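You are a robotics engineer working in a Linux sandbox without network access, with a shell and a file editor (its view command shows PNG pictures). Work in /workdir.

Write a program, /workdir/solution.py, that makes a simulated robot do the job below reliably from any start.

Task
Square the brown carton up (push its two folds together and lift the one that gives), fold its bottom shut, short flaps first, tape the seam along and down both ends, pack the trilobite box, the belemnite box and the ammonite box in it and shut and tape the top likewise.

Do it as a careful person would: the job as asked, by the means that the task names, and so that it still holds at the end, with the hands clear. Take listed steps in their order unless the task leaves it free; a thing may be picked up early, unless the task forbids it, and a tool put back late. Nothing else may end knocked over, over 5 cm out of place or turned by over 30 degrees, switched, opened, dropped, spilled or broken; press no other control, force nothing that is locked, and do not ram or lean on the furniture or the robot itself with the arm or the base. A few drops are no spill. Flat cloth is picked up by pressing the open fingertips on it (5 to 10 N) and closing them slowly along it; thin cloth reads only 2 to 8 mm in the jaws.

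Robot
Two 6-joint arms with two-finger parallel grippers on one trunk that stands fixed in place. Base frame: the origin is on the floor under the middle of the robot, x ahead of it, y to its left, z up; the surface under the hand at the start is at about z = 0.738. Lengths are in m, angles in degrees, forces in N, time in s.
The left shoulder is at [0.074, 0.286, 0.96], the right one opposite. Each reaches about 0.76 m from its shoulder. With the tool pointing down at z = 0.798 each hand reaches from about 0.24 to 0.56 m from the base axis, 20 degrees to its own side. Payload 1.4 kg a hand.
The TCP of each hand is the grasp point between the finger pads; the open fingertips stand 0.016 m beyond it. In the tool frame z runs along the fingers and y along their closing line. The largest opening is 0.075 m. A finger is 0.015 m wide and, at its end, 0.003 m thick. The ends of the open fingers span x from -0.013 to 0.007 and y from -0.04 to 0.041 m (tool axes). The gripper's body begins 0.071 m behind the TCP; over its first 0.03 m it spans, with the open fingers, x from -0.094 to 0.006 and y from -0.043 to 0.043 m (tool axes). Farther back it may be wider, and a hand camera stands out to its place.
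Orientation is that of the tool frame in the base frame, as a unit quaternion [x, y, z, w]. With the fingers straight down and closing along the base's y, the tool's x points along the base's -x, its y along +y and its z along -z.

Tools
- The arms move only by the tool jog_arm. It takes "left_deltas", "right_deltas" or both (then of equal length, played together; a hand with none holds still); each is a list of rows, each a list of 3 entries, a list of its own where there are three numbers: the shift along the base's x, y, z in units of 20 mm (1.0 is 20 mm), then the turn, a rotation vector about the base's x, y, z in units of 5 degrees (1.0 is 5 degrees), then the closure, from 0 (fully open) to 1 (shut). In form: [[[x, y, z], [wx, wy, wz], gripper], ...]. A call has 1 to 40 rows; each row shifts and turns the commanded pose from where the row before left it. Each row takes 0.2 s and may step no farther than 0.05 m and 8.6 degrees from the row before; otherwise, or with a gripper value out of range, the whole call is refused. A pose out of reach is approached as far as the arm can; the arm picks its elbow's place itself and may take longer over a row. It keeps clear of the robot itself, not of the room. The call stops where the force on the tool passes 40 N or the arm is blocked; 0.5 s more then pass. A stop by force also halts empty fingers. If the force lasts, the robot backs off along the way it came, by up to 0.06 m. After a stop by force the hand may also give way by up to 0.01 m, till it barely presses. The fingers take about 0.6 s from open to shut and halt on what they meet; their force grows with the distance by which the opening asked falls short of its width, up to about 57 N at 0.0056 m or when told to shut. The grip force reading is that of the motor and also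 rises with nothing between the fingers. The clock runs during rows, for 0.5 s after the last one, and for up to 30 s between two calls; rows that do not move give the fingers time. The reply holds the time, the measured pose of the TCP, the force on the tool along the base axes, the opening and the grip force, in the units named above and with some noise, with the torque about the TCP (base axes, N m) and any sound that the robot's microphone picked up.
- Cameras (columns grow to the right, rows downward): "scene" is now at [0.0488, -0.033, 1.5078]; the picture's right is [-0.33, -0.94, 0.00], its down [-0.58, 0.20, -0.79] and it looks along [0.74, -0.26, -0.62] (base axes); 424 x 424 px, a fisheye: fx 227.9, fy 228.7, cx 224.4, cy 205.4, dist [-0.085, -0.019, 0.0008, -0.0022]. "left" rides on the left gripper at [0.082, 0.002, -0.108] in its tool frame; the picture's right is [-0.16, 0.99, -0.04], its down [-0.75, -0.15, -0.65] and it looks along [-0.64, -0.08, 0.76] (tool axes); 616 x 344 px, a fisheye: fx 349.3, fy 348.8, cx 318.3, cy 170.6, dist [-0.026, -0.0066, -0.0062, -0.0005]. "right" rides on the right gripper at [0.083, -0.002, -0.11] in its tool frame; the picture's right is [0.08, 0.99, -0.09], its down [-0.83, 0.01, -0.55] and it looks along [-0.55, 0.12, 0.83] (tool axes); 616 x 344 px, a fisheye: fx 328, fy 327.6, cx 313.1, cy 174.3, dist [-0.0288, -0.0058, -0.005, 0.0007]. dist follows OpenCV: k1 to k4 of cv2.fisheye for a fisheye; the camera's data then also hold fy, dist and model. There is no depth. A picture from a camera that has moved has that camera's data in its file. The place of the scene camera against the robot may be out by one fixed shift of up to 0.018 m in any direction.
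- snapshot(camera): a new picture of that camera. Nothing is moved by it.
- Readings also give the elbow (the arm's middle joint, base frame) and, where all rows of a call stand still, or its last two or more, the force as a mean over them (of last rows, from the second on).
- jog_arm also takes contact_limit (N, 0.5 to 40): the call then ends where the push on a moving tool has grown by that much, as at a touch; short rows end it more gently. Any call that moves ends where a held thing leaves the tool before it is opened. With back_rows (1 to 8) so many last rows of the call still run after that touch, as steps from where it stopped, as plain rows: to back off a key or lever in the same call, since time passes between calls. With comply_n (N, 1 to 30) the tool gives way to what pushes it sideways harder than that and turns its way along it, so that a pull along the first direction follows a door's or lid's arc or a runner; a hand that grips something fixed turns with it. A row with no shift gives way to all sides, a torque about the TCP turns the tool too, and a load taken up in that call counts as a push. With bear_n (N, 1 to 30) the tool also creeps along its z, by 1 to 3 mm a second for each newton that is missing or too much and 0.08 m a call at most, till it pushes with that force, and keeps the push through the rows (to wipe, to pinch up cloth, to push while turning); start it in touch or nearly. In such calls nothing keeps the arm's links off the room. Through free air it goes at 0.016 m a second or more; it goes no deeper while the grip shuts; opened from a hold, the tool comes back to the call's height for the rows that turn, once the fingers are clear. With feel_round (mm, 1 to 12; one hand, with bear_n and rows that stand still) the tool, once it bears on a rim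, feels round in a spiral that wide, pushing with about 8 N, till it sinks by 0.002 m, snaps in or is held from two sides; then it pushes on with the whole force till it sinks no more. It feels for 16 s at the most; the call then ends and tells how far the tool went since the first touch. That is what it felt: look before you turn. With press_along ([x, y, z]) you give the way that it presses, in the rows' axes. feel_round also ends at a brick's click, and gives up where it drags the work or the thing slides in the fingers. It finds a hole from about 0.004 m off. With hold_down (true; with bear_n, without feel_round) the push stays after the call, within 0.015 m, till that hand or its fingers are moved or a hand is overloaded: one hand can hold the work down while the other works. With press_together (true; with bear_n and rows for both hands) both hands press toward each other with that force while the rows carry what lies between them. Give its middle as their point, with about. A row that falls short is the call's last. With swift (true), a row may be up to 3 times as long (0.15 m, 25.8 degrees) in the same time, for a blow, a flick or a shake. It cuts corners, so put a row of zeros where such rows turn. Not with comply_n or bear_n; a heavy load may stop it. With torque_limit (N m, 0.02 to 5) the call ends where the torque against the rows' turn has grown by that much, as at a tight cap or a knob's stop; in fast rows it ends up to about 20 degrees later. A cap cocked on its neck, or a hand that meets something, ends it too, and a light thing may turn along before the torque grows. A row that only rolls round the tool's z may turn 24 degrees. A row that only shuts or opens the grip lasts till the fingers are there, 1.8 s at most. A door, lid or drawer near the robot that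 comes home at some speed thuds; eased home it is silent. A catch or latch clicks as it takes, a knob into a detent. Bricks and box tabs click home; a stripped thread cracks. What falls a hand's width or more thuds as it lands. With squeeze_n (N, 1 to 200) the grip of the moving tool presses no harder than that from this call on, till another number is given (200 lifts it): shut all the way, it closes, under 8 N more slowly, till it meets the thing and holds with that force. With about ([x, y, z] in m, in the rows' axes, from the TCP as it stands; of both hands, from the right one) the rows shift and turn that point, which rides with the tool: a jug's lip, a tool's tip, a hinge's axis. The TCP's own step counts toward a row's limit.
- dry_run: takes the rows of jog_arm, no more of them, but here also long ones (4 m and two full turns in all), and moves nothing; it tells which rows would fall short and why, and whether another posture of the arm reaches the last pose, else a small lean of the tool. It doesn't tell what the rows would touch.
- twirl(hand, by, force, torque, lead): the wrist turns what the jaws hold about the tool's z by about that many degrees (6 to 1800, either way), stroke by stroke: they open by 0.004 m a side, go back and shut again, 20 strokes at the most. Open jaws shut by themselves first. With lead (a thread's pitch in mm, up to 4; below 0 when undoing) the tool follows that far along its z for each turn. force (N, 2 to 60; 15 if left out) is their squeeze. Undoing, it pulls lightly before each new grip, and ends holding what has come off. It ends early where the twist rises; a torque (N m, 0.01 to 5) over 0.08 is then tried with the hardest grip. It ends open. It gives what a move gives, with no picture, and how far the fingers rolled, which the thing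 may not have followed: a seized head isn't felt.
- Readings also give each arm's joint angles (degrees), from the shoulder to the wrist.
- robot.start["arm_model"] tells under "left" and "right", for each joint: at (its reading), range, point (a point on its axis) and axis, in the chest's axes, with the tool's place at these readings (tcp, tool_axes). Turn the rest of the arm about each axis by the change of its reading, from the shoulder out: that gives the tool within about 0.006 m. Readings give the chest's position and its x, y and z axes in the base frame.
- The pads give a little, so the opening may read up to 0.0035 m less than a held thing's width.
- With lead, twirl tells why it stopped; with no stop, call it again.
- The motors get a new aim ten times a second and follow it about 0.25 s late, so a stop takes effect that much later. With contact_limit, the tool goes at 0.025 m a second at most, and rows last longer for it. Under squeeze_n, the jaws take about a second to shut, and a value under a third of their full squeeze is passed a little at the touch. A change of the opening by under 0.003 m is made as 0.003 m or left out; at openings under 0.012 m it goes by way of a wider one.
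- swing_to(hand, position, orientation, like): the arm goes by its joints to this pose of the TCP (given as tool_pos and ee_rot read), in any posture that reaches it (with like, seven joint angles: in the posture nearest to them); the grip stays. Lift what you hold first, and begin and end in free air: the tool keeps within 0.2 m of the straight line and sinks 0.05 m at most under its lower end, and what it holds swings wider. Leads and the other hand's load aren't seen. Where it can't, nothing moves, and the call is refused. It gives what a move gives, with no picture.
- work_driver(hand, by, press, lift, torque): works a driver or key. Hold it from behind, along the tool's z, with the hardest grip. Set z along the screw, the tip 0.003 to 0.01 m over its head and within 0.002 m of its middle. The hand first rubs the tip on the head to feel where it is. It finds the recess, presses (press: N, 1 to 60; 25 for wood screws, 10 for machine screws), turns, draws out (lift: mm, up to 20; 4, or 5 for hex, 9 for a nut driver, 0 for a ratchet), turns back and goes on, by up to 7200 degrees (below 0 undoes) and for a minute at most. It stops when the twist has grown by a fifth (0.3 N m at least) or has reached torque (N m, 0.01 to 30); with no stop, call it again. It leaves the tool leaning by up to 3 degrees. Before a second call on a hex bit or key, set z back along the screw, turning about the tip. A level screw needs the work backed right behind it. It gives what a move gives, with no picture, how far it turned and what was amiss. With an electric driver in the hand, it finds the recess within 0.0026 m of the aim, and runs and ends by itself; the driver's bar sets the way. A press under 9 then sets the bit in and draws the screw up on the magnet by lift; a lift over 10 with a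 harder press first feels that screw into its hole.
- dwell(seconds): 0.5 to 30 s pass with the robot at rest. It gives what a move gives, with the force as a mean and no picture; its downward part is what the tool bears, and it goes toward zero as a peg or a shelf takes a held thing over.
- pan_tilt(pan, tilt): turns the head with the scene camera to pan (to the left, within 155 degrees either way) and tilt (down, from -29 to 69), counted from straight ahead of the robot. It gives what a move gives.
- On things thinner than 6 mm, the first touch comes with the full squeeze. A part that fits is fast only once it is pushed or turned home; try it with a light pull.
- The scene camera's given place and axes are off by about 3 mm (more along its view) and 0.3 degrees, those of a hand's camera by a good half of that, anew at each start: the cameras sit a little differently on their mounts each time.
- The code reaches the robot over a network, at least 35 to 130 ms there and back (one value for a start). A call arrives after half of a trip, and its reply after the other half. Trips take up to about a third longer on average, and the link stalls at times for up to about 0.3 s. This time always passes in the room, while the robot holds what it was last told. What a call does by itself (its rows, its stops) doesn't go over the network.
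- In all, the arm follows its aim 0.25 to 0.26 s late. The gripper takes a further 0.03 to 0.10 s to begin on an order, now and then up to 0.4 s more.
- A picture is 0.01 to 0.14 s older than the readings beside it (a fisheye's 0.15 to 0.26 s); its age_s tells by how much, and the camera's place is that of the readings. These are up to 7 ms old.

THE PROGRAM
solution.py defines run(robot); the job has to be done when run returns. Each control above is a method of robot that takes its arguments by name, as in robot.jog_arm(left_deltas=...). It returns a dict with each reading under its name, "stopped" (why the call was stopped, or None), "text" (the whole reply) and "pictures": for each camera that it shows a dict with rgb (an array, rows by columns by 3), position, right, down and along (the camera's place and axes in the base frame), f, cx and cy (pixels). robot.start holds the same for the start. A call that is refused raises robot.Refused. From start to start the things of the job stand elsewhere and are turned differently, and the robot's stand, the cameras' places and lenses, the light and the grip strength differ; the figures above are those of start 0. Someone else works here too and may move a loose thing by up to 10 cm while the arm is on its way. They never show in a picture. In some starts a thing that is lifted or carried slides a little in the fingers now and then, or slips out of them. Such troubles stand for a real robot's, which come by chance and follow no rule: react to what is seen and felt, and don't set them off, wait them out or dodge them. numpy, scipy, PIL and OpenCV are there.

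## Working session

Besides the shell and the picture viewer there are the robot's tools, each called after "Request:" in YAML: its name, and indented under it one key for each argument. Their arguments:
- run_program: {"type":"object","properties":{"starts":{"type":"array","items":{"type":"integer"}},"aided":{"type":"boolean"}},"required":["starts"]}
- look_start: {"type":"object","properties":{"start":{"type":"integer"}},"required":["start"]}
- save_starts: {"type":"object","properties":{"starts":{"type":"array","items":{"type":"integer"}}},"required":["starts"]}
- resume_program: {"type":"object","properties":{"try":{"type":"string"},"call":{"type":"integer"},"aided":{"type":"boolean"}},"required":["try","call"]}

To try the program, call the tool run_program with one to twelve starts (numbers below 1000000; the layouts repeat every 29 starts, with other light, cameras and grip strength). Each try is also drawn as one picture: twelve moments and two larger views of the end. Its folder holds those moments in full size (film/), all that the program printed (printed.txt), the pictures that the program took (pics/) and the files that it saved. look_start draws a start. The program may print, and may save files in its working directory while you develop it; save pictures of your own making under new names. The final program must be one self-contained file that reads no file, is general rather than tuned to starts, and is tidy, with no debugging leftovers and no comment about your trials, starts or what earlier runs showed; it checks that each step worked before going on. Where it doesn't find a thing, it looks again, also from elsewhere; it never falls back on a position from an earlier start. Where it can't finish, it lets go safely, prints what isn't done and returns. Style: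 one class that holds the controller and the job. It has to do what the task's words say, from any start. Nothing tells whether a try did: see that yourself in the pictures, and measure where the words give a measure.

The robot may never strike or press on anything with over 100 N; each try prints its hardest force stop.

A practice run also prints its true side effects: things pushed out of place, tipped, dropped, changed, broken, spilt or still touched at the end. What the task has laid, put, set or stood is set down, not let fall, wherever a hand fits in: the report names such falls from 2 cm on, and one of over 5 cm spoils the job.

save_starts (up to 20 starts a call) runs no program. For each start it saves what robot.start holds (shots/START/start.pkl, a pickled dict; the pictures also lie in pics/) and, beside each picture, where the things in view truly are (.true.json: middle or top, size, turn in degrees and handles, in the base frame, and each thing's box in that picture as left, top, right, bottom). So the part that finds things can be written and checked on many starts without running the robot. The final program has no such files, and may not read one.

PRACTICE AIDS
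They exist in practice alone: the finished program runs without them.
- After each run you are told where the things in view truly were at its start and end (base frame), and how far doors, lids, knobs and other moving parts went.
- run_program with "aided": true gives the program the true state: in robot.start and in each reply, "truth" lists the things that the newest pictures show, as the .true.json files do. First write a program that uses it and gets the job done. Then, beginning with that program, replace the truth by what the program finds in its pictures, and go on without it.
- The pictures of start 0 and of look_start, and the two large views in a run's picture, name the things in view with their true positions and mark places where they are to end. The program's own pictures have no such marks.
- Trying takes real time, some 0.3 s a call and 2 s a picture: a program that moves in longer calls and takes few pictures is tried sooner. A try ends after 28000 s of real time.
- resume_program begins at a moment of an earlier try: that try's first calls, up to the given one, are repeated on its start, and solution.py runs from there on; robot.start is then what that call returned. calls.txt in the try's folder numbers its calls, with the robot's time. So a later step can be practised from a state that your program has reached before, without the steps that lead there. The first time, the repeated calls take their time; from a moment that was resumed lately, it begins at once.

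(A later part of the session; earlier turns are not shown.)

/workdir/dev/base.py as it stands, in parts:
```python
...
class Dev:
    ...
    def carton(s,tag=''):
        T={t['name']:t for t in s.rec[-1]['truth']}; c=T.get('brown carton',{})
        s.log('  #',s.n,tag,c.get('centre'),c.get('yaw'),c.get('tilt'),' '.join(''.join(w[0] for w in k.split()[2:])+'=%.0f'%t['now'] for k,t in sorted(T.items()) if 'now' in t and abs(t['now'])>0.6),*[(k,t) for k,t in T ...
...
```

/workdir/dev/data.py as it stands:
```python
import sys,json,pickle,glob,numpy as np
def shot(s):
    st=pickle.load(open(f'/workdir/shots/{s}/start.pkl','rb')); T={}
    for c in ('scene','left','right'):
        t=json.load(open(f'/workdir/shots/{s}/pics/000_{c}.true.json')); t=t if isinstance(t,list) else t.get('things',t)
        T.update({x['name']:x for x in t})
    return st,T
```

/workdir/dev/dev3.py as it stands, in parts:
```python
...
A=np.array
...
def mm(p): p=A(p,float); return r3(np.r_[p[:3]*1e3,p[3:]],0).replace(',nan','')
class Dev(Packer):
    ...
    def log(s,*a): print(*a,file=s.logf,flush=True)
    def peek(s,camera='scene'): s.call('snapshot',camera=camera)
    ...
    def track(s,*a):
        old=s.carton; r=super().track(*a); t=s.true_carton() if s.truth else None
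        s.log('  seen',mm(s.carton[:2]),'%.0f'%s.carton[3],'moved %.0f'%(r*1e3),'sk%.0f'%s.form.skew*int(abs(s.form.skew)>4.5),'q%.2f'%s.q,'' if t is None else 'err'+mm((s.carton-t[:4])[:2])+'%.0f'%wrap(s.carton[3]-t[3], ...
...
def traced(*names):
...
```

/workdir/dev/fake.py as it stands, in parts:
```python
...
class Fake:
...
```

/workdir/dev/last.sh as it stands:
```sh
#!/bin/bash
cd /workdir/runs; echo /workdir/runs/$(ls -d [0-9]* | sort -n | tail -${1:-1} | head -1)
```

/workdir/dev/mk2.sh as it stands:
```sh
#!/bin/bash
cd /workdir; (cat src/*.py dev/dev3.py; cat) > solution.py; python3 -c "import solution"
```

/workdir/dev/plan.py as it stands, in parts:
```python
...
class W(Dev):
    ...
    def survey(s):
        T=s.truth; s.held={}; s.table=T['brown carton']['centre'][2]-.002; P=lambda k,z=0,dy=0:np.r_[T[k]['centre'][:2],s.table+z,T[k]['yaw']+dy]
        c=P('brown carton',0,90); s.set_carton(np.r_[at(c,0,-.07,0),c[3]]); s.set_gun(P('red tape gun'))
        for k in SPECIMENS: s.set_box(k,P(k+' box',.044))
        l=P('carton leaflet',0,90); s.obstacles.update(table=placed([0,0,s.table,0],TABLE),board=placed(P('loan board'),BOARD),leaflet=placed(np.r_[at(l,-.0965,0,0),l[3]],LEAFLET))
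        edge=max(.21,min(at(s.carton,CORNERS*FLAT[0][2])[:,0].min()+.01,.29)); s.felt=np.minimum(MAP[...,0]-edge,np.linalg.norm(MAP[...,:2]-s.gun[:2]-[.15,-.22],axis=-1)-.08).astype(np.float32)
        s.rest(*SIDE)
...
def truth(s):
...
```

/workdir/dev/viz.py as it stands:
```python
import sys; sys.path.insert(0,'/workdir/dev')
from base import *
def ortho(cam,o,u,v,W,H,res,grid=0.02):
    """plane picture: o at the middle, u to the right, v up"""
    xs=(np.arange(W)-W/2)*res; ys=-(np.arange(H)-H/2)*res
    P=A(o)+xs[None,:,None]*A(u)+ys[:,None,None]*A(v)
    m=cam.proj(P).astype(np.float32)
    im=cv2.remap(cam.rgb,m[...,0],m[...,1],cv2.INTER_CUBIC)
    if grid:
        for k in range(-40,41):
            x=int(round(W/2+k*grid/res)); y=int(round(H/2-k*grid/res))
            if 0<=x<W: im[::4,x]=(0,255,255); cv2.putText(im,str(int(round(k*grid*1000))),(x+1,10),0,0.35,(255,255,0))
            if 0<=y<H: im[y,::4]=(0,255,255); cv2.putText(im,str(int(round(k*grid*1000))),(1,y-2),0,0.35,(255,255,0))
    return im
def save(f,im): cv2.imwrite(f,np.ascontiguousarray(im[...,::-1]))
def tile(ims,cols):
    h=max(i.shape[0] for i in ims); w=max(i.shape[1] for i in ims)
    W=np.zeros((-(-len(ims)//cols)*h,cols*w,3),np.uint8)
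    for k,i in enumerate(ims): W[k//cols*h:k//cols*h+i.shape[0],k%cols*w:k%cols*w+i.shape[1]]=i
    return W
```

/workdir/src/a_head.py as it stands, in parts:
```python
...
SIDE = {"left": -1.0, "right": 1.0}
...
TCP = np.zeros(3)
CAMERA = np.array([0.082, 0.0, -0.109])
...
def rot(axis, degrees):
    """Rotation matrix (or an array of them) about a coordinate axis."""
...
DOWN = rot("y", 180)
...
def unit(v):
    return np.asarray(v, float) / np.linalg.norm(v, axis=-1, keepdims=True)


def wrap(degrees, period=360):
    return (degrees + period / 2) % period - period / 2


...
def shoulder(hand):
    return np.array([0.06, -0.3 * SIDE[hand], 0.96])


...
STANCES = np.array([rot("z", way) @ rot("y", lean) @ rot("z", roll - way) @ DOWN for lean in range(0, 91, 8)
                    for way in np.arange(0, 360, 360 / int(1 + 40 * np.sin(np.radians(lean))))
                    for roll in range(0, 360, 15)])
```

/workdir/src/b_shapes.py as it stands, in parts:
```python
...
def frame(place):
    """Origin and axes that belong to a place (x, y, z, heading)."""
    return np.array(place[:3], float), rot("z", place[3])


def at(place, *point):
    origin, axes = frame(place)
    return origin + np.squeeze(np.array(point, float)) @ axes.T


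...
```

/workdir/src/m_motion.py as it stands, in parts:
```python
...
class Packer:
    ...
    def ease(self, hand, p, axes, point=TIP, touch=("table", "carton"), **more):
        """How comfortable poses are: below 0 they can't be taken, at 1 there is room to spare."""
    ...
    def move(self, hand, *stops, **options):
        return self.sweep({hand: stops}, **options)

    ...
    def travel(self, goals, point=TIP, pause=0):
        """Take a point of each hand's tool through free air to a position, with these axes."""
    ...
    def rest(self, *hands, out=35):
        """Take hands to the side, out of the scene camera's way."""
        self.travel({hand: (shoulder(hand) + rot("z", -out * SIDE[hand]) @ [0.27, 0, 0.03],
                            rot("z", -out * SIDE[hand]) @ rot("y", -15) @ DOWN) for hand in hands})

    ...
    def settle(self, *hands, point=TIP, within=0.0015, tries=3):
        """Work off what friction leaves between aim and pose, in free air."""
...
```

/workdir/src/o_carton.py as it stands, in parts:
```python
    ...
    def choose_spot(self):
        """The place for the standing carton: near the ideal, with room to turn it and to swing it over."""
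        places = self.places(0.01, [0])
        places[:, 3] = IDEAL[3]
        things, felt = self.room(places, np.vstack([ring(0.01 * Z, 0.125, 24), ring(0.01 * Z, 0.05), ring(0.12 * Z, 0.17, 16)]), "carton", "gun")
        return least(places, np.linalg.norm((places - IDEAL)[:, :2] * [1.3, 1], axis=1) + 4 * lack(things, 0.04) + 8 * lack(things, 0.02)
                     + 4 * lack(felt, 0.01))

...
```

```bash
cd /workdir && cat src/c_sight.py; cat dev/fake.py; ls runs/075*/ runs/075*/film; cat dev/crop.py; dev/lg | grep -v settle | head -70
```

```text
# Pictures. A view is a picture with its camera's place, axes and lens.
def view_of(picture):
    u, _, v = np.linalg.svd(np.array([picture[key] for key in ("right", "down", "along")], float).T)
    return {"rgb": np.asarray(picture["rgb"], np.float32), "position": np.array(picture["position"], float),
            "axes": u @ v, "focus": np.array([picture["f"], picture["fy"]]),
            "middle": np.array([picture["cx"], picture["cy"]]), "lens": np.r_[picture["dist"][::-1], 1]}


def project(view, points):
    q = (points - view["position"]) @ view["axes"]
    radius = np.hypot(q[..., 0], q[..., 1]) + 1e-9
    angle = np.arctan2(radius, q[..., 2])
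    bent = angle * np.polyval(view["lens"], np.minimum(angle, 1.2) ** 2)
    return q[..., :2] * (bent / radius)[..., None] * view["focus"] + view["middle"]


def ground(view, pixels, z):
    """Where the rays through these pixels reach the height z."""
    m = (pixels - view["middle"]) / view["focus"]
    angle = bent = np.linalg.norm(m, axis=-1, keepdims=True) + 1e-9
    for _ in range(8):
        angle = bent / np.polyval(view["lens"], np.minimum(angle, 1.2) ** 2)
    rays = np.concatenate([m * np.sin(angle) / bent, np.cos(angle)], -1) @ view["axes"].T
    return view["position"] + rays * ((z - view["position"][2]) / rays[..., 2])[..., None]


def sample(image, pixels):
    """An image's values at these pixels; 0 outside it."""
    flat = pixels.reshape(-1, 2).astype(np.float32)
    rows = np.resize(flat, (len(flat) // 512 + 1, 512, 2))
    values = cv2.remap(image.astype(np.float32), rows, None, cv2.INTER_LINEAR)
    return values.reshape(-1, *image.shape[2:])[:len(flat)].reshape(pixels.shape[:-1] + image.shape[2:])


def on_map(image, points):
    return sample(image, (points[..., 1::-1] - MAP[0, 0, 1::-1]) / CELL)


def spread(image, size):
    return cv2.dilate(image.astype(np.float32), cv2.getStructuringElement(cv2.MORPH_ELLIPSE, (size, size)))


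def ramp(value, low, high):
    return np.clip((value - low) / (high - low), 0, 1)


def silhouette(view, boxes, corner=0, zoom=1, shape=None):
    mask = np.zeros(shape or view["rgb"].shape[:2], np.uint8)
    for outline in project(view, np.array([centre + (CORNERS * half) @ axes.T for centre, axes, half in boxes]).reshape(-1, 8, 3)):
        hull = cv2.convexHull(np.round(((outline - corner + 0.5) * zoom - 0.5) * 16).astype(np.int32))
        cv2.fillConvexPoly(mask, hull, 1, cv2.LINE_8, 4)
    return mask


def classify(view, table, brown):
    """Add to a view how much each pixel looks like felt, card, red plastic or paper, from 0 to 1."""
    rgb = view["rgb"] + 8
    spots = project(view, grid(np.arange(0.25, 0.62, 0.01), np.arange(-0.7, 0.3, 0.01), [table]))
    colours = sample(np.log(cv2.blur(rgb, (3, 3))), spots)[sample(view["clear"], spots) > 0.99]
    redness = colours @ [1.2, -1, 0]
    felt = np.median(colours[redness < np.percentile(redness, 40)], 0)
    for _ in range(3):
        off = colours - felt
        felt = np.median(colours[(np.ptp(off, axis=1) < 0.12) & (np.abs(off.mean(1)) < 0.4)], 0)
    tint = np.log(cv2.GaussianBlur(rgb, (0, 0), 0.6)) - felt
    red, blue, bright = tint[..., 0] - tint[..., 1], tint[..., 2] - tint[..., 1], tint.mean(-1)
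    warmth = rgb[..., 0] - 1.2 * np.exp(felt[0] - felt[2]) * rgb[..., 2]
    view["tint"] = tint
    view["felt"] = ramp(np.hypot(red, blue), 0.2, 0.1) * ramp(np.abs(bright), 0.7, 0.45)
    view["card"] = spread(ramp(red - blue, 0.6 * brown, 0.75 * brown), 3) * ramp(warmth / np.maximum(spread(warmth, 3), 5), 0.15, 0.85)
    view["red"] = ramp(np.log(rgb[..., 0] * rgb[..., 1:].min(-1) / rgb[..., 1] ** 2), 0.08, 0.24)
    view["paper"] = ramp(bright, 0.35, 0.7)


def search(view, probes, places):
    """The place at which the probes (an image and points of the thing, each) read most, and its score, 1 at best."""
    readings = [sample(np.dstack([(2 * image - 1) * view["clear"], view["clear"]]), project(view, at_all(places, points))).mean(1)
                for image, points in probes]
    readings = np.array([reading[:, 0] / (0.15 + 0.85 * reading[:, 1]) for reading in readings])
    scores = (readings.mean(0) + readings.min(0)) / 2
    return places[scores.argmax()], scores.max()


def home_in(view, probes, places):
    for step in (0.008, 0.003, 0.001):
        place, score = search(view, probes, places)
        places = place + grid(*[np.arange(-2, 3) * step] * 2, [0], np.arange(-2, 3) * step * 400)
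    return search(view, probes, places)


def fit(view, weights, shape, start, steps):
    """The parameters whose shape covers most weight, and the share that this is of all the weight around it."""
    cols, rows, width, height = cv2.boundingRect(spread(silhouette(view, shape(start)), 81).astype(np.uint8))
    window = cv2.resize(weights[rows:rows + height, cols:cols + width].astype(np.float32), None, fx=3, fy=3)

    def covered(parameters):
        return window[silhouette(view, shape(parameters), (cols, rows), 3, window.shape) > 0]

    best, moves = np.array(start, float), np.diag(steps)[np.nonzero(steps)]
    most = covered(best).sum()
    for scale in 0.5 ** np.arange(6):
        for _ in range(8):
            before = most
            for move in np.vstack([moves, -moves]) * scale:
                gain = covered(best + move).sum()
                if gain > most:
                    best, most = best + move, gain
            if most == before:
                break
    return best, most / (window[window > 0].sum() + 500)


def edge_pixels(view, image, points, normals, reach):
    """Where a bright face gives way to dark near these points of its outline, the way out there, and which show it."""
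    pixels = project(view, points)
    out = unit(project(view, points + 0.002 * normals) - pixels)
    offsets = np.arange(-reach - 4, reach + 4.1, 0.5)
    lines = pixels[:, None] + offsets[:, None] * out[:, None]
    light, clear = sample(cv2.GaussianBlur(image, (0, 0), 0.6), lines), sample(view["clear"], lines)
    light = np.maximum(light, 0.55 * light[:, :4].mean(1, keepdims=True))
    drop = (light[:, 4:-12] - light[:, 12:-4]) * clear[:, 14:-2] * np.linspace(1, 0.5, len(offsets) - 16)
    around = drop.argmax(1)[:, None] + np.arange(2, 15)
    profile = np.take_along_axis(light, around, 1)
    slope = np.maximum(-np.diff(profile), 0) ** 2 + 1e-6
    found = pixels + out * ((offsets[around[:, 1:]] - 0.25) * slope).sum(1, keepdims=True) / slope.sum(1, keepdims=True)
    return found, out, (np.take_along_axis(clear, around, 1).min(1) > 0.99) & (profile[:, -1] < 0.7 * profile[:, 0])


def resect(view, place, shown):
    """The camera's pose from the flat carton that lies at a place and seems to lie at another, and how firmly that fixes it."""
    points, normals = flat_outline()
    points, normals, turn = at(place, points), normals @ frame(place)[1].T, rot("z", place[3] - shown[3])
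    position, axes = place[:3] + turn @ (view["position"] - shown[:3]), turn @ view["axes"]
    solid = cv2.medianBlur((view["card"] * 255).astype(np.uint8), 15).astype(np.float32)

    def moved(by):
        return dict(view, position=position + by[:3] / 1000, axes=turn_by(by[3:6]) @ axes)

    def misfit(by):
        return np.r_[by / [30, 30, 30, 5, 5, 5, 0.5], ((project(moved(by), points[seen]) - pixels[seen]) * out[seen]).sum(1) + by[6]]

    change = np.zeros(7)
    for reach in (24, 24, 8, 4, 2):
        pixels, out, seen = edge_pixels(moved(change), solid if reach > 4 else view["rgb"][..., 0], points, normals, reach)
        result = least_squares(misfit, change, loss="soft_l1", f_scale=reach / 4, max_nfev=15)
        change = result.x
    if (np.abs(result.fun[7:]) < 0.8).sum() < max(35, 0.85 * seen.sum()):
        return None
    doubt = np.linalg.inv(result.jac.T @ result.jac)[:6, :6] + np.diag([1.2] * 3 + [0.25] * 3) ** 2
    return moved(change)["position"], moved(change)["axes"], np.linalg.inv(np.linalg.cholesky(doubt))


def labels(view, centre, reach, step):
    """The white labels that lie at the height of this centre and near it: place, length and tint of each one's frame."""
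    span = np.arange(-reach, reach, step)
    pixels = project(view, centre + grid(span, span, [0])).reshape(len(span), -1, 2)
    light = sample(view["rgb"].min(-1), pixels)
    closing = np.ones((int(0.007 / step) | 1,) * 2)
    white = cv2.morphologyEx(light, cv2.MORPH_CLOSE, closing)
    white = cv2.morphologyEx(white, cv2.MORPH_OPEN, cv2.getStructuringElement(cv2.MORPH_ELLIPSE, (int(0.012 / step) | 1,) * 2))
    white = (white > 0.76 * spread(white, int(0.024 / step) | 1)) & (white > 90)
    found = []
    for contour in cv2.findContours(white.astype(np.uint8), cv2.RETR_LIST, cv2.CHAIN_APPROX_NONE)[0]:
        m = cv2.moments(contour)
        if m["m00"] * step ** 2 < 0.0008:
            continue
        spreads, ways = np.linalg.eigh(np.array([[m["mu02"], m["mu11"]], [m["mu11"], m["mu20"]]]) / m["m00"])
        width, length = (np.sqrt(12 * spreads) + 1) * step
        if 0.045 < length < 0.08 and 1.3 < length / width < 2.6 and m["m00"] > 0.9 * 12 * np.sqrt(spreads.prod()):
            middle = centre + np.array([m["m01"], m["m10"], 0]) / m["m00"] * step - [reach, reach, 0]
            place = np.r_[middle, wrap(heading(ways[:, 1]), 180)]
            lid, label = (np.median(sample(view["rgb"] + 8, project(view, at(place, border(length / 2 + d, width / 2 + d)))), 0)
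                          for d in (0.006, -0.005))
            found.append((place, length, np.log(lid / label) - np.log(lid / label).mean()))
    return found


#!/usr/bin/env python3
"""fake.py start|runNNN : plays solution.py on a perfect kinematic robot, prints warnings"""
import sys,os,json,pickle,glob,numpy as np; sys.path[:0]=['/workdir','/workdir/dev']; os.makedirs('/tmp/fake',exist_ok=True); os.chdir('/tmp/fake')
import solution as S
from data import shot
from scipy.spatial.transform import Rotation as Rot
class Fake:
    Refused=ValueError
    def __init__(s,st,T):
        s.r=dict(st,truth=list(T.values()),stopped=None); s.pic=s.r.pop('pictures'); s.r.pop('arm_model',0); s.start=dict(s.r)
        s.c={h:(np.array(s.r[h+'_tool_pos']),S.from_quaternion(s.r[h+'_ee_rot'])) for h in S.SIDE}
    def jog_arm(s,**a):
        s.r['t']+=.65+.2*max(len(a.get(h+'_deltas',[])) for h in S.SIDE)
        for h in S.SIDE:
            for d,w,g in a.get(h+'_deltas',[]):
                p,R=s.c[h]; s.c[h]=p,R=p+np.array(d)*.02,S.turn_by(np.array(w)*5)@R
            if h+'_deltas' in a: s.r.update({h+'_tool_pos':p,h+'_ee_rot':Rot.from_matrix(R).as_quat(),h+'_joint angles':np.insert(S.inverse(h,p,R),2,0),h+'_grip_width':.075*(1-g)})
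        return dict(s.r)
    def snapshot(s,camera): return dict(pictures={camera:s.pic[camera]})
    def __getattr__(s,k): return lambda **a: dict(s.r)
if __name__=='__main__':
    S.Packer.miss=lambda *a,**k:np.zeros(3)
    S.run(Fake(*shot(int(sys.argv[1])))); print(open('log.txt').read())
runs/075_start17/:
calls.txt
film
film.png
log.txt
pics
printed.txt
solution.py
st
v237_scene.png
v240_right.png
v249_scene.png
v253_right.png
v258_right.png
v259_scene.png
v262_right.png
v271_scene.png
v275_right.png
v280_right.png
v281_scene.png
v284_right.png
v293_scene.png
v296_right.png
v301_right.png
v302_scene.png

runs/075_start17/film:
00_476s.png
01_476s.png
02_477s.png
03_477s.png
04_492s.png
05_506s.png
06_526s.png
07_543s.png
08_567s.png
09_567s.png
10_580s.png
11_580s.png
#!/usr/bin/env python3
"""crop.py cols scale  glob:x,y,w,h ...  (hand pictures are turned by 180 first) -> /tmp/a.png"""
import sys,glob,cv2,subprocess; sys.path.insert(0,'/workdir/dev')
from viz import tile
D=subprocess.check_output('/workdir/dev/last.sh').decode().strip(); ims=[]
for a in sys.argv[3:]:
    g,b=a.split(':'); b=[float(v) for v in b.split(',')]; x,y,w,h=map(int,b[:4]); k=b[4] if len(b)>4 else float(sys.argv[2])
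    for f in sorted(glob.glob(g if '/' in g else D+'/'+g)):
        im=cv2.imread(f); im=im if 'scene' in f else im[::-1,::-1]
        im=cv2.resize(im[y:y+h,x:x+w],None,fx=k,fy=k,interpolation=cv2.INTER_CUBIC if k>1 else cv2.INTER_AREA); cv2.putText(im,f.split('/')[-1][1:-4].replace('_scene',''),(2,12),0,0.45,(0,255,255)); ims.append(im)
cv2.imwrite('/tmp/a.png',tile(ims,int(sys.argv[1])))
 seen [450,-210] 22 moved 10 q0.97 err[5,0]-0
== 8 packing the trilobite box call 237
! plan_box (0.304 right 164 [300,34,790,91] None) 
238 t478 travel<rest l [279,456,992] e[-3,1,2] 
239 t483 travel<take_box r [299,48,839] e[-1,2,-1] w75 
 # 240 right 
241 t485 take_box<pack r [297,48,798] e[-2,0,-3] w66 
244 t488 take_box<pack r [296,47,771] e[-2,-1,0] w66 
247 t491 jaws<pick_up r [300,47,770] e[1,-1,0] w46 NEAR {'r:trilobite': -54} tri=[298,35,773,91,0]
248 t492 take_box<pack r [301,45,817] e[2,-3,-4] w46 tri=[297,33,819,91,0]
 # 249 scene C=[446,-210,795]
 seen [450,-209] 21 moved 1 q0.52 err[5,1]nan
250 t496 travel<pack r [464,-247,950] e[1,-5,0] w46 tri=[466,-257,958,110,1]
252 t500 pack r [460,-249,814] e[-4,-2,0] w46 tri=[466,-258,823,110,2]
 # 253 right C=[445,-210,795,-158,90] tri=[467,-258,823,110,1]
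254 t501 pack r [461,-247,770] e[-3,-1,0] F[0,0,-2] w46 C=[446,-210,795,-158,90] tri=[466,-258,778,110,1]
255 t502 let_go<pack r [463,-247,770] e[-1,0,1] w46 tri=[467,-258,778,110,1]
256 t504 jaws<let_go r [463,-247,770] e[-2,0,1] w54 tri=[467,-258,773,110,0]
257 t506 pack r [465,-240,929] e[3,2,0] w54 
 # 258 right 
== 9 packing the belemnite box call 259
! plan_box (0.271 right 172 [466,42,790,259] None) 5.9s
260 t513 travel<rest l [279,456,992] e[-3,1,2] 
261 t517 travel<take_box r [466,42,843] e[0,0,2] w75 
 # 262 right 
263 t518 take_box<pack r [470,45,801] e[-3,-2,0] w67 
266 t521 take_box<pack r [470,44,767] e[-3,-2,-4] w67 
269 t524 jaws<pick_up r [476,48,769] e[3,1,-1] w46 NEAR {'r:belemnite': -58} bel=[464,43,773,-99,0]
270 t526 take_box<pack r [469,43,814] e[-4,-3,-7] w46 bel=[458,39,818,-101,0]
 # 271 scene bel=[459,40,821,-101,1]
 seen [452,-213] 22 moved 5 q0.68 err[7,-3]0
272 t533 travel<pack r [450,-167,953] e[-1,-2,-3] w46 bel=[444,-155,962,112,14]
274 t536 pack r [464,-155,818] e[-3,-1,-2] w46 bel=[460,-146,827,112,14]
 # 275 right C=[446,-210,795,-159,90] bel=[461,-146,827,112,14]
276 t538 pack r [465,-152,783] e[-3,2,7] F[2,1,-6] w46 C=[447,-208,795,-159,90] bel=[461,-144,792,112,15]
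277 t538 let_go<pack r [465,-150,783] e[-2,4,8] w46 bel=[462,-142,792,112,15]
278 t541 jaws<let_go r [464,-148,784] e[-4,6,9] w54 C=[448,-208,795,-159,90] bel=[462,-139,773,112,0]
279 t543 pack r [454,-164,936] e[3,1,0] w54 
 # 280 right tri=[468,-256,773,110,0]
== 10 packing the ammonite box call 281
! plan_box (-0.268 right 180 [382,34,790,168] None) 5.1s
282 t550 travel<rest l [279,456,992] e[-3,1,2] 
283 t558 travel<take_box r [392,31,839] e[-1,0,-1] w75 
 # 284 right 
285 t559 take_box<pack r [385,27,797] e[-4,-6,-4] w68 
288 t562 take_box<pack r [387,31,769] e[-2,-2,-1] w68 
291 t565 jaws<pick_up r [389,30,769] e[0,-3,-2] w46 NEAR {'r:ammonite': -62}
292 t567 take_box<pack r [392,32,819] e[3,-1,-1] w46 amm=[378,37,823,169,0]
 seen [455,-206] 20 moved 8 q0.34 err[7,2]-1
294 t571 travel<pack r [428,-181,955] e[0,0,0] w46 amm=[422,-167,964,116,6]
295 t573 pack r [427,-198,891] e[18,-16,71] w46 rtf=16 amm=[425,-187,905,109,11]
 # 296 right rtf=17 amm=[425,-188,905,109,11]
297 t575 pack r [419,-182,814] e[10,0,39] F[3,-5,-14] w46 heard:thud C=[414,-154,796,-162,91] rtf=129 tri=[434,-207,774,110,1] bel=[435,-90,773,108,1] amm=[417,-173,826,110,10]
298 t576 let_go<pack r [418,-183,814] e[10,0,39] w46 amm=[417,-173,825,110,10]
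299 t577 jaws<let_go r [419,-182,814] e[10,0,39] w54 C=[414,-154,795,-162,90] tri=[433,-206,773,110,0] bel=[437,-89,773,107,0] amm=[418,-173,809,109,0]
300 t580 pack r [429,-185,936] e[2,-4,1] w54 C=[414,-152,795,-163,90] rtf=72 tri=[433,-205,773,110,0] bel=[437,-87,773,107,0] amm=[418,-172,809,109,0]
 # 301 right 
```

```bash
cd /workdir && python3 dev/crop.py 2 1 'v253*:0,0,616,344' 'v258*:0,0,616,344' 'v275*:0,0,616,344' 'v280*:0,0,616,344' 
```

```text
(no output)
```

View /tmp/a.png

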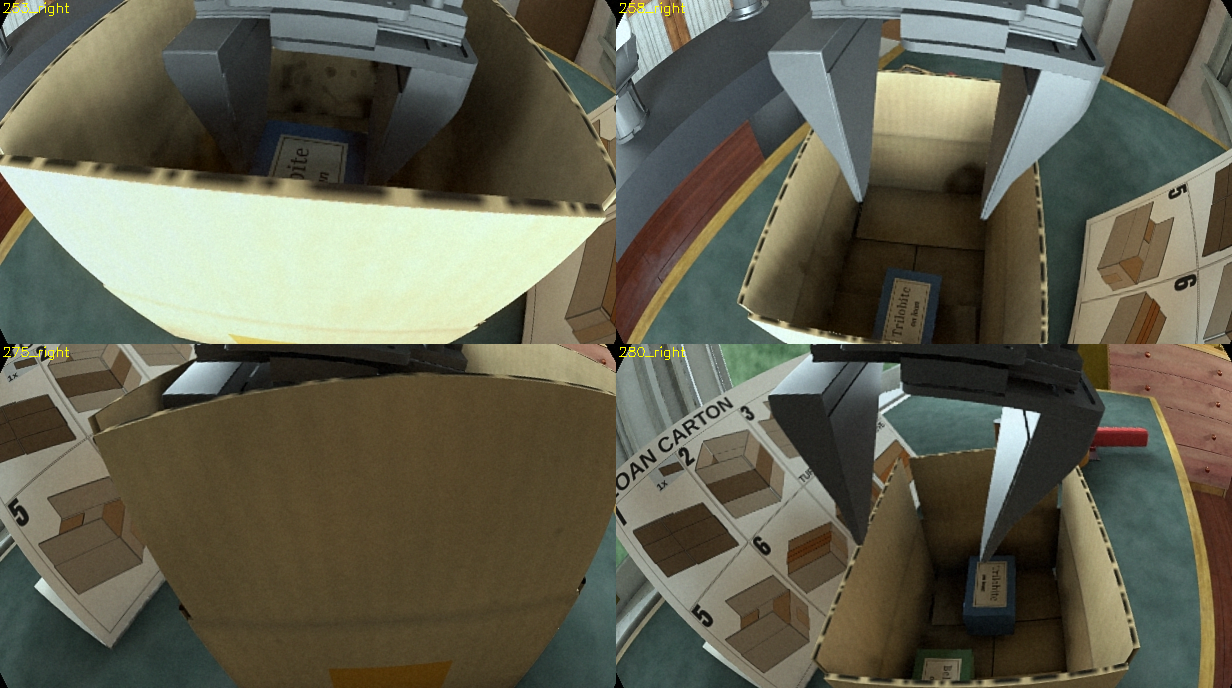

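```bash
cd /workdir && python3 -c "
import cv2
a=cv2.imread('runs/075_start17/film/05_506s.png'); b=cv2.imread('runs/075_start17/film/07_543s.png'); c=cv2.imread('runs/075_start17/film/04_492s.png'); d=cv2.imread('runs/075_start17/film/11_580s.png'); print(a.shape)
import numpy as np
cv2.imwrite('/tmp/a.png',np.vstack([np.hstack([a,b]),np.hstack([c,d])]))"
```

```text
(400, 640, 3)
```

View /tmp/a.png

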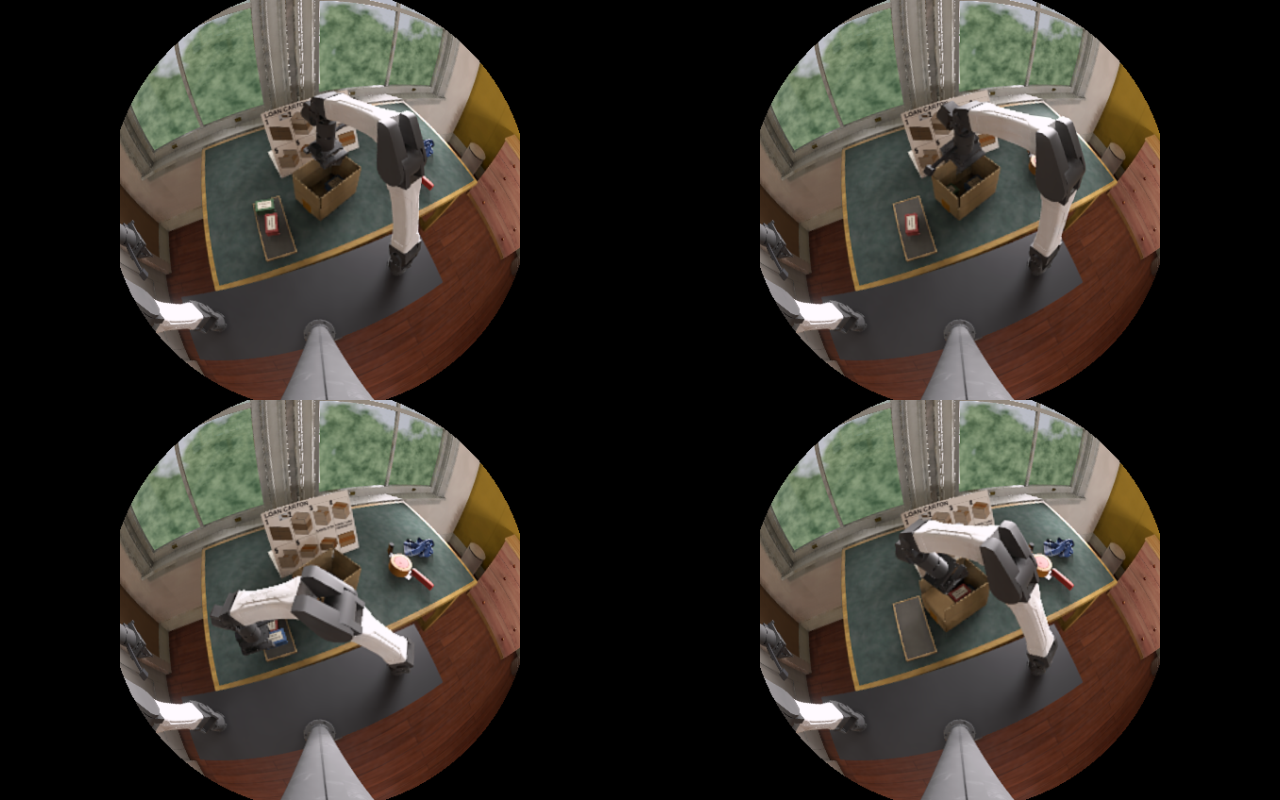

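```bash
cd /workdir && dev/mk2.sh <<'EOF'
traced('lay_strip')
def run(robot):
    d=Dev(robot,'073',236); d.track()
    d.closure['right']=1-.046/.075
    p=A([.33,-.1,.97]); d.travel({'right':(p,rot('z',30)@DOWN)},TCP)
    target=p+rot('z',30)@DOWN@[.03,0,-.11]; gaze=unit([-0.58,0,0.81]); want=rot('z',30)@-Y
    S=STANCES[STANCES@gaze@want>.93]; P=target-S@(CAMERA+.27*gaze); e=d.ease('left',P,S,TCP,(),other=d.aim['right']); i=np.argmax(np.minimum(e,.3)+3*(S@gaze@want)); d.log(e[i],S[i]@gaze)
    d.travel({'left':(P[i],S[i])},TCP,pause=3); d.peek('left'); d.rest('left')
    K=frame(d.carton)[1]
    for lean,x in((0,-.036),(-10,-.024),(-18,-.012)):
        R=K@rot('y',lean)@DOWN; x-=.005
        d.travel({'right':(at(d.carton,x,0,.19),R)}); d.settle('right')
        d.move('right',(at(d.carton,x,0,.06),R),step=.02)
        for z in (.04,.03,.022,.014): d.move('right',(at(d.carton,x,0,z),R),step=.01)
        d.peek('right'); d.peek()
        d.move('right',(at(d.carton,x,0,.19),R),step=.02)
EOF
```

```text
(no output)
```

Request:
resume_program:
  try: "073_start17"
  call: 236
  aided: true

```text
start 17: the program ran to its end; ended at 522 s after 38 calls; force stops 0; side effects: none; picture: runs/076_start17/film.png
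truly, at the start (base frame, m): brown carton middle [0.4, -0.171, 0.749], turned -100.0 degrees; trilobite box middle [0.297, 0.035, 0.773], turned 91.0 degrees; brown carton inside top [0.361, -0.163, 0.821], turned -100.0 degrees; belemnite box middle [0.461, 0.043, 0.773], turned -99.0 degrees; ammonite box middle [0.377, 0.035, 0.773], turned 169.0 degrees; brown carton front bottom flap middle [0.32, -0.156, 0.749], turned to 0.0 degrees (shut 90.0, open 0.0); brown carton left bottom flap middle [0.329, -0.127, 0.755], turned to 0.0 degrees (shut 90.0, open 0.0); brown carton back bottom flap middle [0.295, -0.294, 0.758], turned to 0.0 degrees (shut 90.0, open 0.0); brown carton left wall middle [0.405, -0.141, 0.755], turned to 2.0 degrees (shut 90.0, open 0.0); brown carton back wall middle [0.375, -0.308, 0.758], turned to 178.0 degrees (shut 90.0, open 0.0); brown carton front top flap middle [0.48, -0.185, 0.749], turned to 0.0 degrees (shut 90.0, open 0.0); brown carton left top flap middle [0.481, -0.155, 0.755], turned to 0.0 degrees (shut 90.0, open 0.0); brown carton back top flap middle [0.455, -0.323, 0.758], turned to 0.0 degrees (shut 90.0, open 0.0); loan board middle [0.377, 0.035, 0.753], turned 90.0 degrees; carton leaflet middle [0.721, -0.25, 0.88], turned -82.0 degrees; red tape gun middle [0.407, -0.552, 0.776], turned -6.0 degrees
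truly, at the end (base frame, m): brown carton middle [0.38, -0.239, 0.795], turned 112.0 degrees; trilobite box middle [0.297, 0.035, 0.773], turned 91.0 degrees; belemnite box middle [0.461, 0.043, 0.773], turned -99.0 degrees; ammonite box middle [0.377, 0.035, 0.773], turned 169.0 degrees; brown carton front top flap middle [0.381, -0.239, 0.876], turned to 1.2 degrees (shut 90.0, open 0.0); brown carton back top flap middle [0.511, -0.181, 0.876], turned to -0.0 degrees (shut 90.0, open 0.0); brown carton right top flap middle [0.408, -0.115, 0.872], turned to 0.1 degrees (shut 90.0, open 0.0); brown carton left top flap middle [0.483, -0.304, 0.872], turned to 1.1 degrees (shut 90.0, open 0.0); brown carton back wall middle [0.511, -0.181, 0.795], turned to 92.4 degrees (shut 90.0, open 0.0); brown carton right wall middle [0.408, -0.115, 0.795], turned to 87.6 degrees (shut 90.0, open 0.0); brown carton left wall middle [0.483, -0.305, 0.795], turned to 87.6 degrees (shut 90.0, open 0.0); brown carton back bottom flap middle [0.478, -0.194, 0.749], turned to 90.2 degrees (shut 90.0, open 0.0); brown carton right bottom flap middle [0.423, -0.148, 0.753], turned to 89.9 degrees (shut 90.0, open 0.0); brown carton left bottom flap middle [0.469, -0.272, 0.753], turned to 89.9 degrees (shut 90.0, open 0.0); carton leaflet middle [0.721, -0.25, 0.88], turned -82.0 degrees; loan board middle [0.377, 0.035, 0.753], turned 90.0 degrees
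truly, parts that move: brown carton front bottom flap turns from 90 (shut) to 0 (open) degrees: 0 at the start, 0 to 90.3 on the way, 90.3 at the end; brown carton left bottom flap turns from 90 (shut) to 0 (open) degrees: 0 at the start, 0 to 89.9 on the way, 89.9 at the end; brown carton back bottom flap turns from 90 (shut) to 0 (open) degrees: 0 at the start, 0 to 90.3 on the way, 90.2 at the end; brown carton left wall turns from 90 (shut) to 0 (open) degrees: 2 at the start, 2 to 87.6 on the way, 87.6 at the end; brown carton back wall turns from 90 (shut) to 0 (open) degrees: 178 at the start, 92.4 to 178 on the way, 92.4 at the end; brown carton front top flap turns from 90 (shut) to 0 (open) degrees: 0 at the start, 0 to 5.7 on the way, 1.2 at the end; brown carton left top flap turns from 90 (shut) to 0 (open) degrees: 0 at the start, 0 to 1.1 on the way, 1.1 at the end; brown carton back top flap turns from 90 (shut) to 0 (open) degrees: 0 at the start, 0 to 0 on the way, -0 at the end
```

```bash
cd /workdir && dev/lg | grep -v settle | head -50; python3 dev/crop.py 2 1 'v*left*:0,0,616,344' 'v*right*:0,0,616,344'
```

```text
 seen [450,-210] 22 moved 10 q0.97 err[5,0]-0
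238 t480 travel r [332,-98,952] e[0,0,-2] w46 
1.0 [ 0.47737099 -0.87828431 0.0270853 ]
239 t485 travel l [244,-11,1076] e[-3,0,3] 
 # 240 left 
241 t489 travel<rest l [278,456,988] e[-3,1,-2] 
242 t490 travel r [413,-229,936] e[0,-5,0] w46 
246 t495 r [406,-226,804] e[-6,-1,-1] w46 
247 t496 r [410,-225,785] e[-2,0,0] w46 
248 t496 r [410,-225,776] e[-2,0,0] w46 
249 t497 r [410,-225,774] e[-2,0,6] w46 
250 t498 r [410,-226,773] e[-2,-1,13] w46 
 # 251 right 
253 t501 r [416,-225,937] e[4,-1,1] w46 
254 t502 travel r [419,-222,936] e[-4,-2,0] w46 
257 t506 r [417,-221,804] e[-6,-1,-2] w46 
258 t507 r [419,-221,784] e[-4,0,-1] w46 
259 t508 r [423,-221,781] e[0,-1,5] w46 
260 t508 r [423,-220,779] e[0,1,12] w46 
261 t509 r [424,-220,777] e[0,0,18] w46 
 # 262 right 
264 t512 r [429,-220,933] e[6,0,-2] w46 
265 t513 travel r [433,-216,934] e[-2,0,-1] w46 
267 t516 r [429,-218,803] e[-5,-2,-2] w46 
268 t517 r [431,-218,786] e[-3,-2,1] w46 
269 t517 r [434,-217,785] e[0,-1,9] w46 
270 t518 r [438,-216,784] e[3,0,16] w46 
271 t519 r [443,-215,784] e[8,1,24] w46 ftf=5
 # 272 right ftf=6
274 t522 r [441,-217,936] e[6,-1,0] w46 C=[446,-210,795,-158,90]
```

View /tmp/a.png

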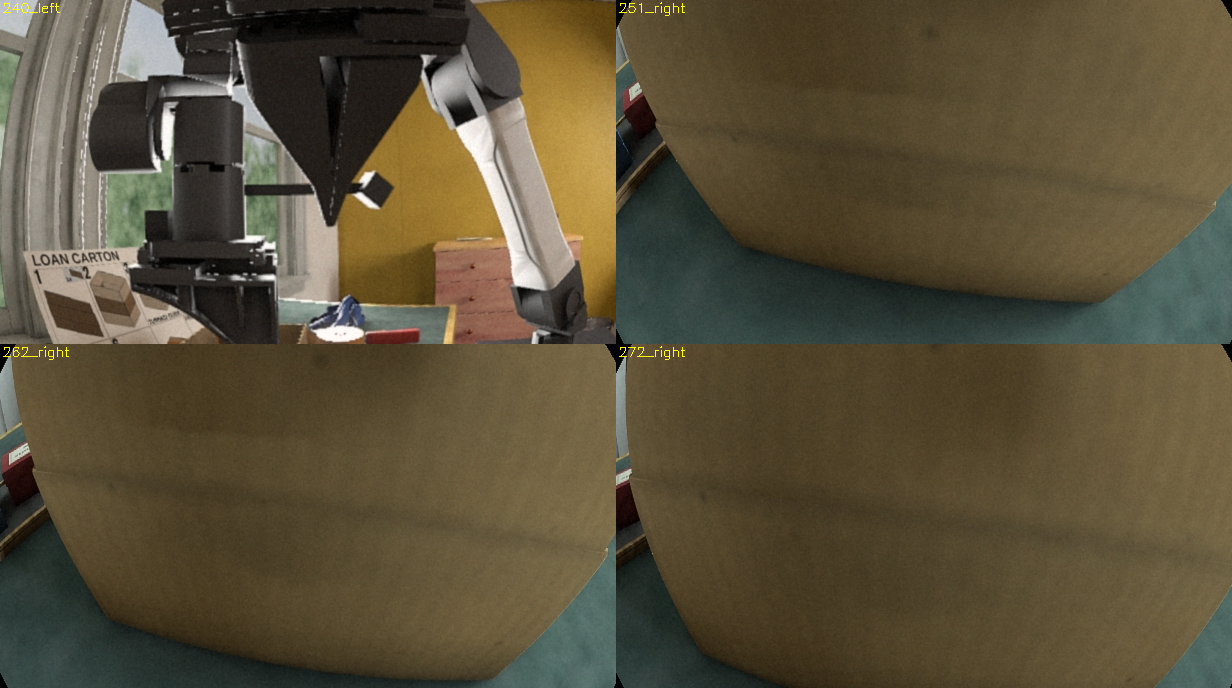

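```bash
cd /workdir
cat > /tmp/t.py <<'EOF'
from plan import *
for s in range(29):
    F=Fake(*truth(s)); d=W(F); d.E=[]; d.step=0; d.survey(); d.spot=d.choose_spot()
    print(s,'C',mm(d.carton[:2]),'%.0f'%d.carton[3],'spot',mm(d.spot[:2]),*[mm(b[:2])+'%.0f'%wrap(b[3],180)+'(%.2f/%.2f)'%tuple(np.linalg.norm((b[:3]-shoulder(h))[:2]) for h in SIDE) for b in d.boxes.values()])
EOF
dev/py /tmp/t.py
```

```text
0 C [416,-342] -9 spot [470,-340] [584,52]-33(0.58/0.63) [483,-100]63(0.58/0.47) [539,-35]-32(0.58/0.55)
1 C [328,-68] 2 spot [420,-120] [413,177]69(0.37/0.59) [506,150]80(0.47/0.63) [336,209]60(0.29/0.58)
2 C [388,-147] 21 spot [440,-120] [529,130]-80(0.50/0.64) [454,141]-88(0.42/0.59) [370,155]78(0.34/0.55)
3 C [478,-260] -17 spot [470,-200] [527,188]-55(0.48/0.68) [475,28]-12(0.50/0.53) [489,98]-20(0.47/0.59)
4 C [501,-250] 18 spot [470,-210] [557,85]-36(0.54/0.63) [585,156]-48(0.54/0.70) [500,21]67(0.52/0.54)
5 C [360,-270] 24 spot [390,-200] [439,26]89(0.47/0.50) [358,20]78(0.41/0.44) [263,24]77(0.34/0.38)
6 C [324,-283] 2 spot [390,-260] [426,-37]37(0.50/0.45) [347,-5]65(0.42/0.41) [281,32]72(0.35/0.40)
7 C [415,-262] -26 spot [450,-160] [294,64]77(0.33/0.43) [387,63]-80(0.40/0.49) [455,67]-82(0.46/0.54)
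8 C [402,-182] 23 spot [440,-120] [467,108]-84(0.45/0.58) [400,119]-88(0.39/0.54) [320,118]-86(0.32/0.49)
9 C [367,-210] -9 spot [430,-200] [440,89]-65(0.43/0.54) [504,22]59(0.52/0.55) [366,152]28(0.34/0.55)
10 C [425,-259] 13 spot [470,-210] [610,71]-76(0.60/0.66) [465,27]6(0.49/0.52) [545,59]-73(0.54/0.60)
11 C [392,-174] -20 spot [440,-120] [287,93]-77(0.31/0.45) [367,122]-37(0.35/0.52) [451,127]-83(0.43/0.58)
12 C [477,-302] -18 spot [470,-280] [531,-29]16(0.57/0.54) [628,-50]-72(0.67/0.62) [451,-56]-70(0.53/0.46)
13 C [413,-133] 20 spot [440,-120] [534,290]-26(0.47/0.76) [507,120]46(0.48/0.61) [510,222]-8(0.46/0.69)Traceback (most recent call last):
  File "/tmp/t.py", line 3, in <module>
    F=Fake(*truth(s)); d=W(F); d.E=[]; d.step=0; d.survey(); d.spot=d.choose_spot()
            ~~~~~^^^
  File "/workdir/dev/plan.py", line 40, in truth
    c=T['brown carton']['centre']; B=A([T[k+' box']['centre'][:2] for k in SPECIMENS])
      ~^^^^^^^^^^^^^^^^
KeyError: 'brown carton'
```

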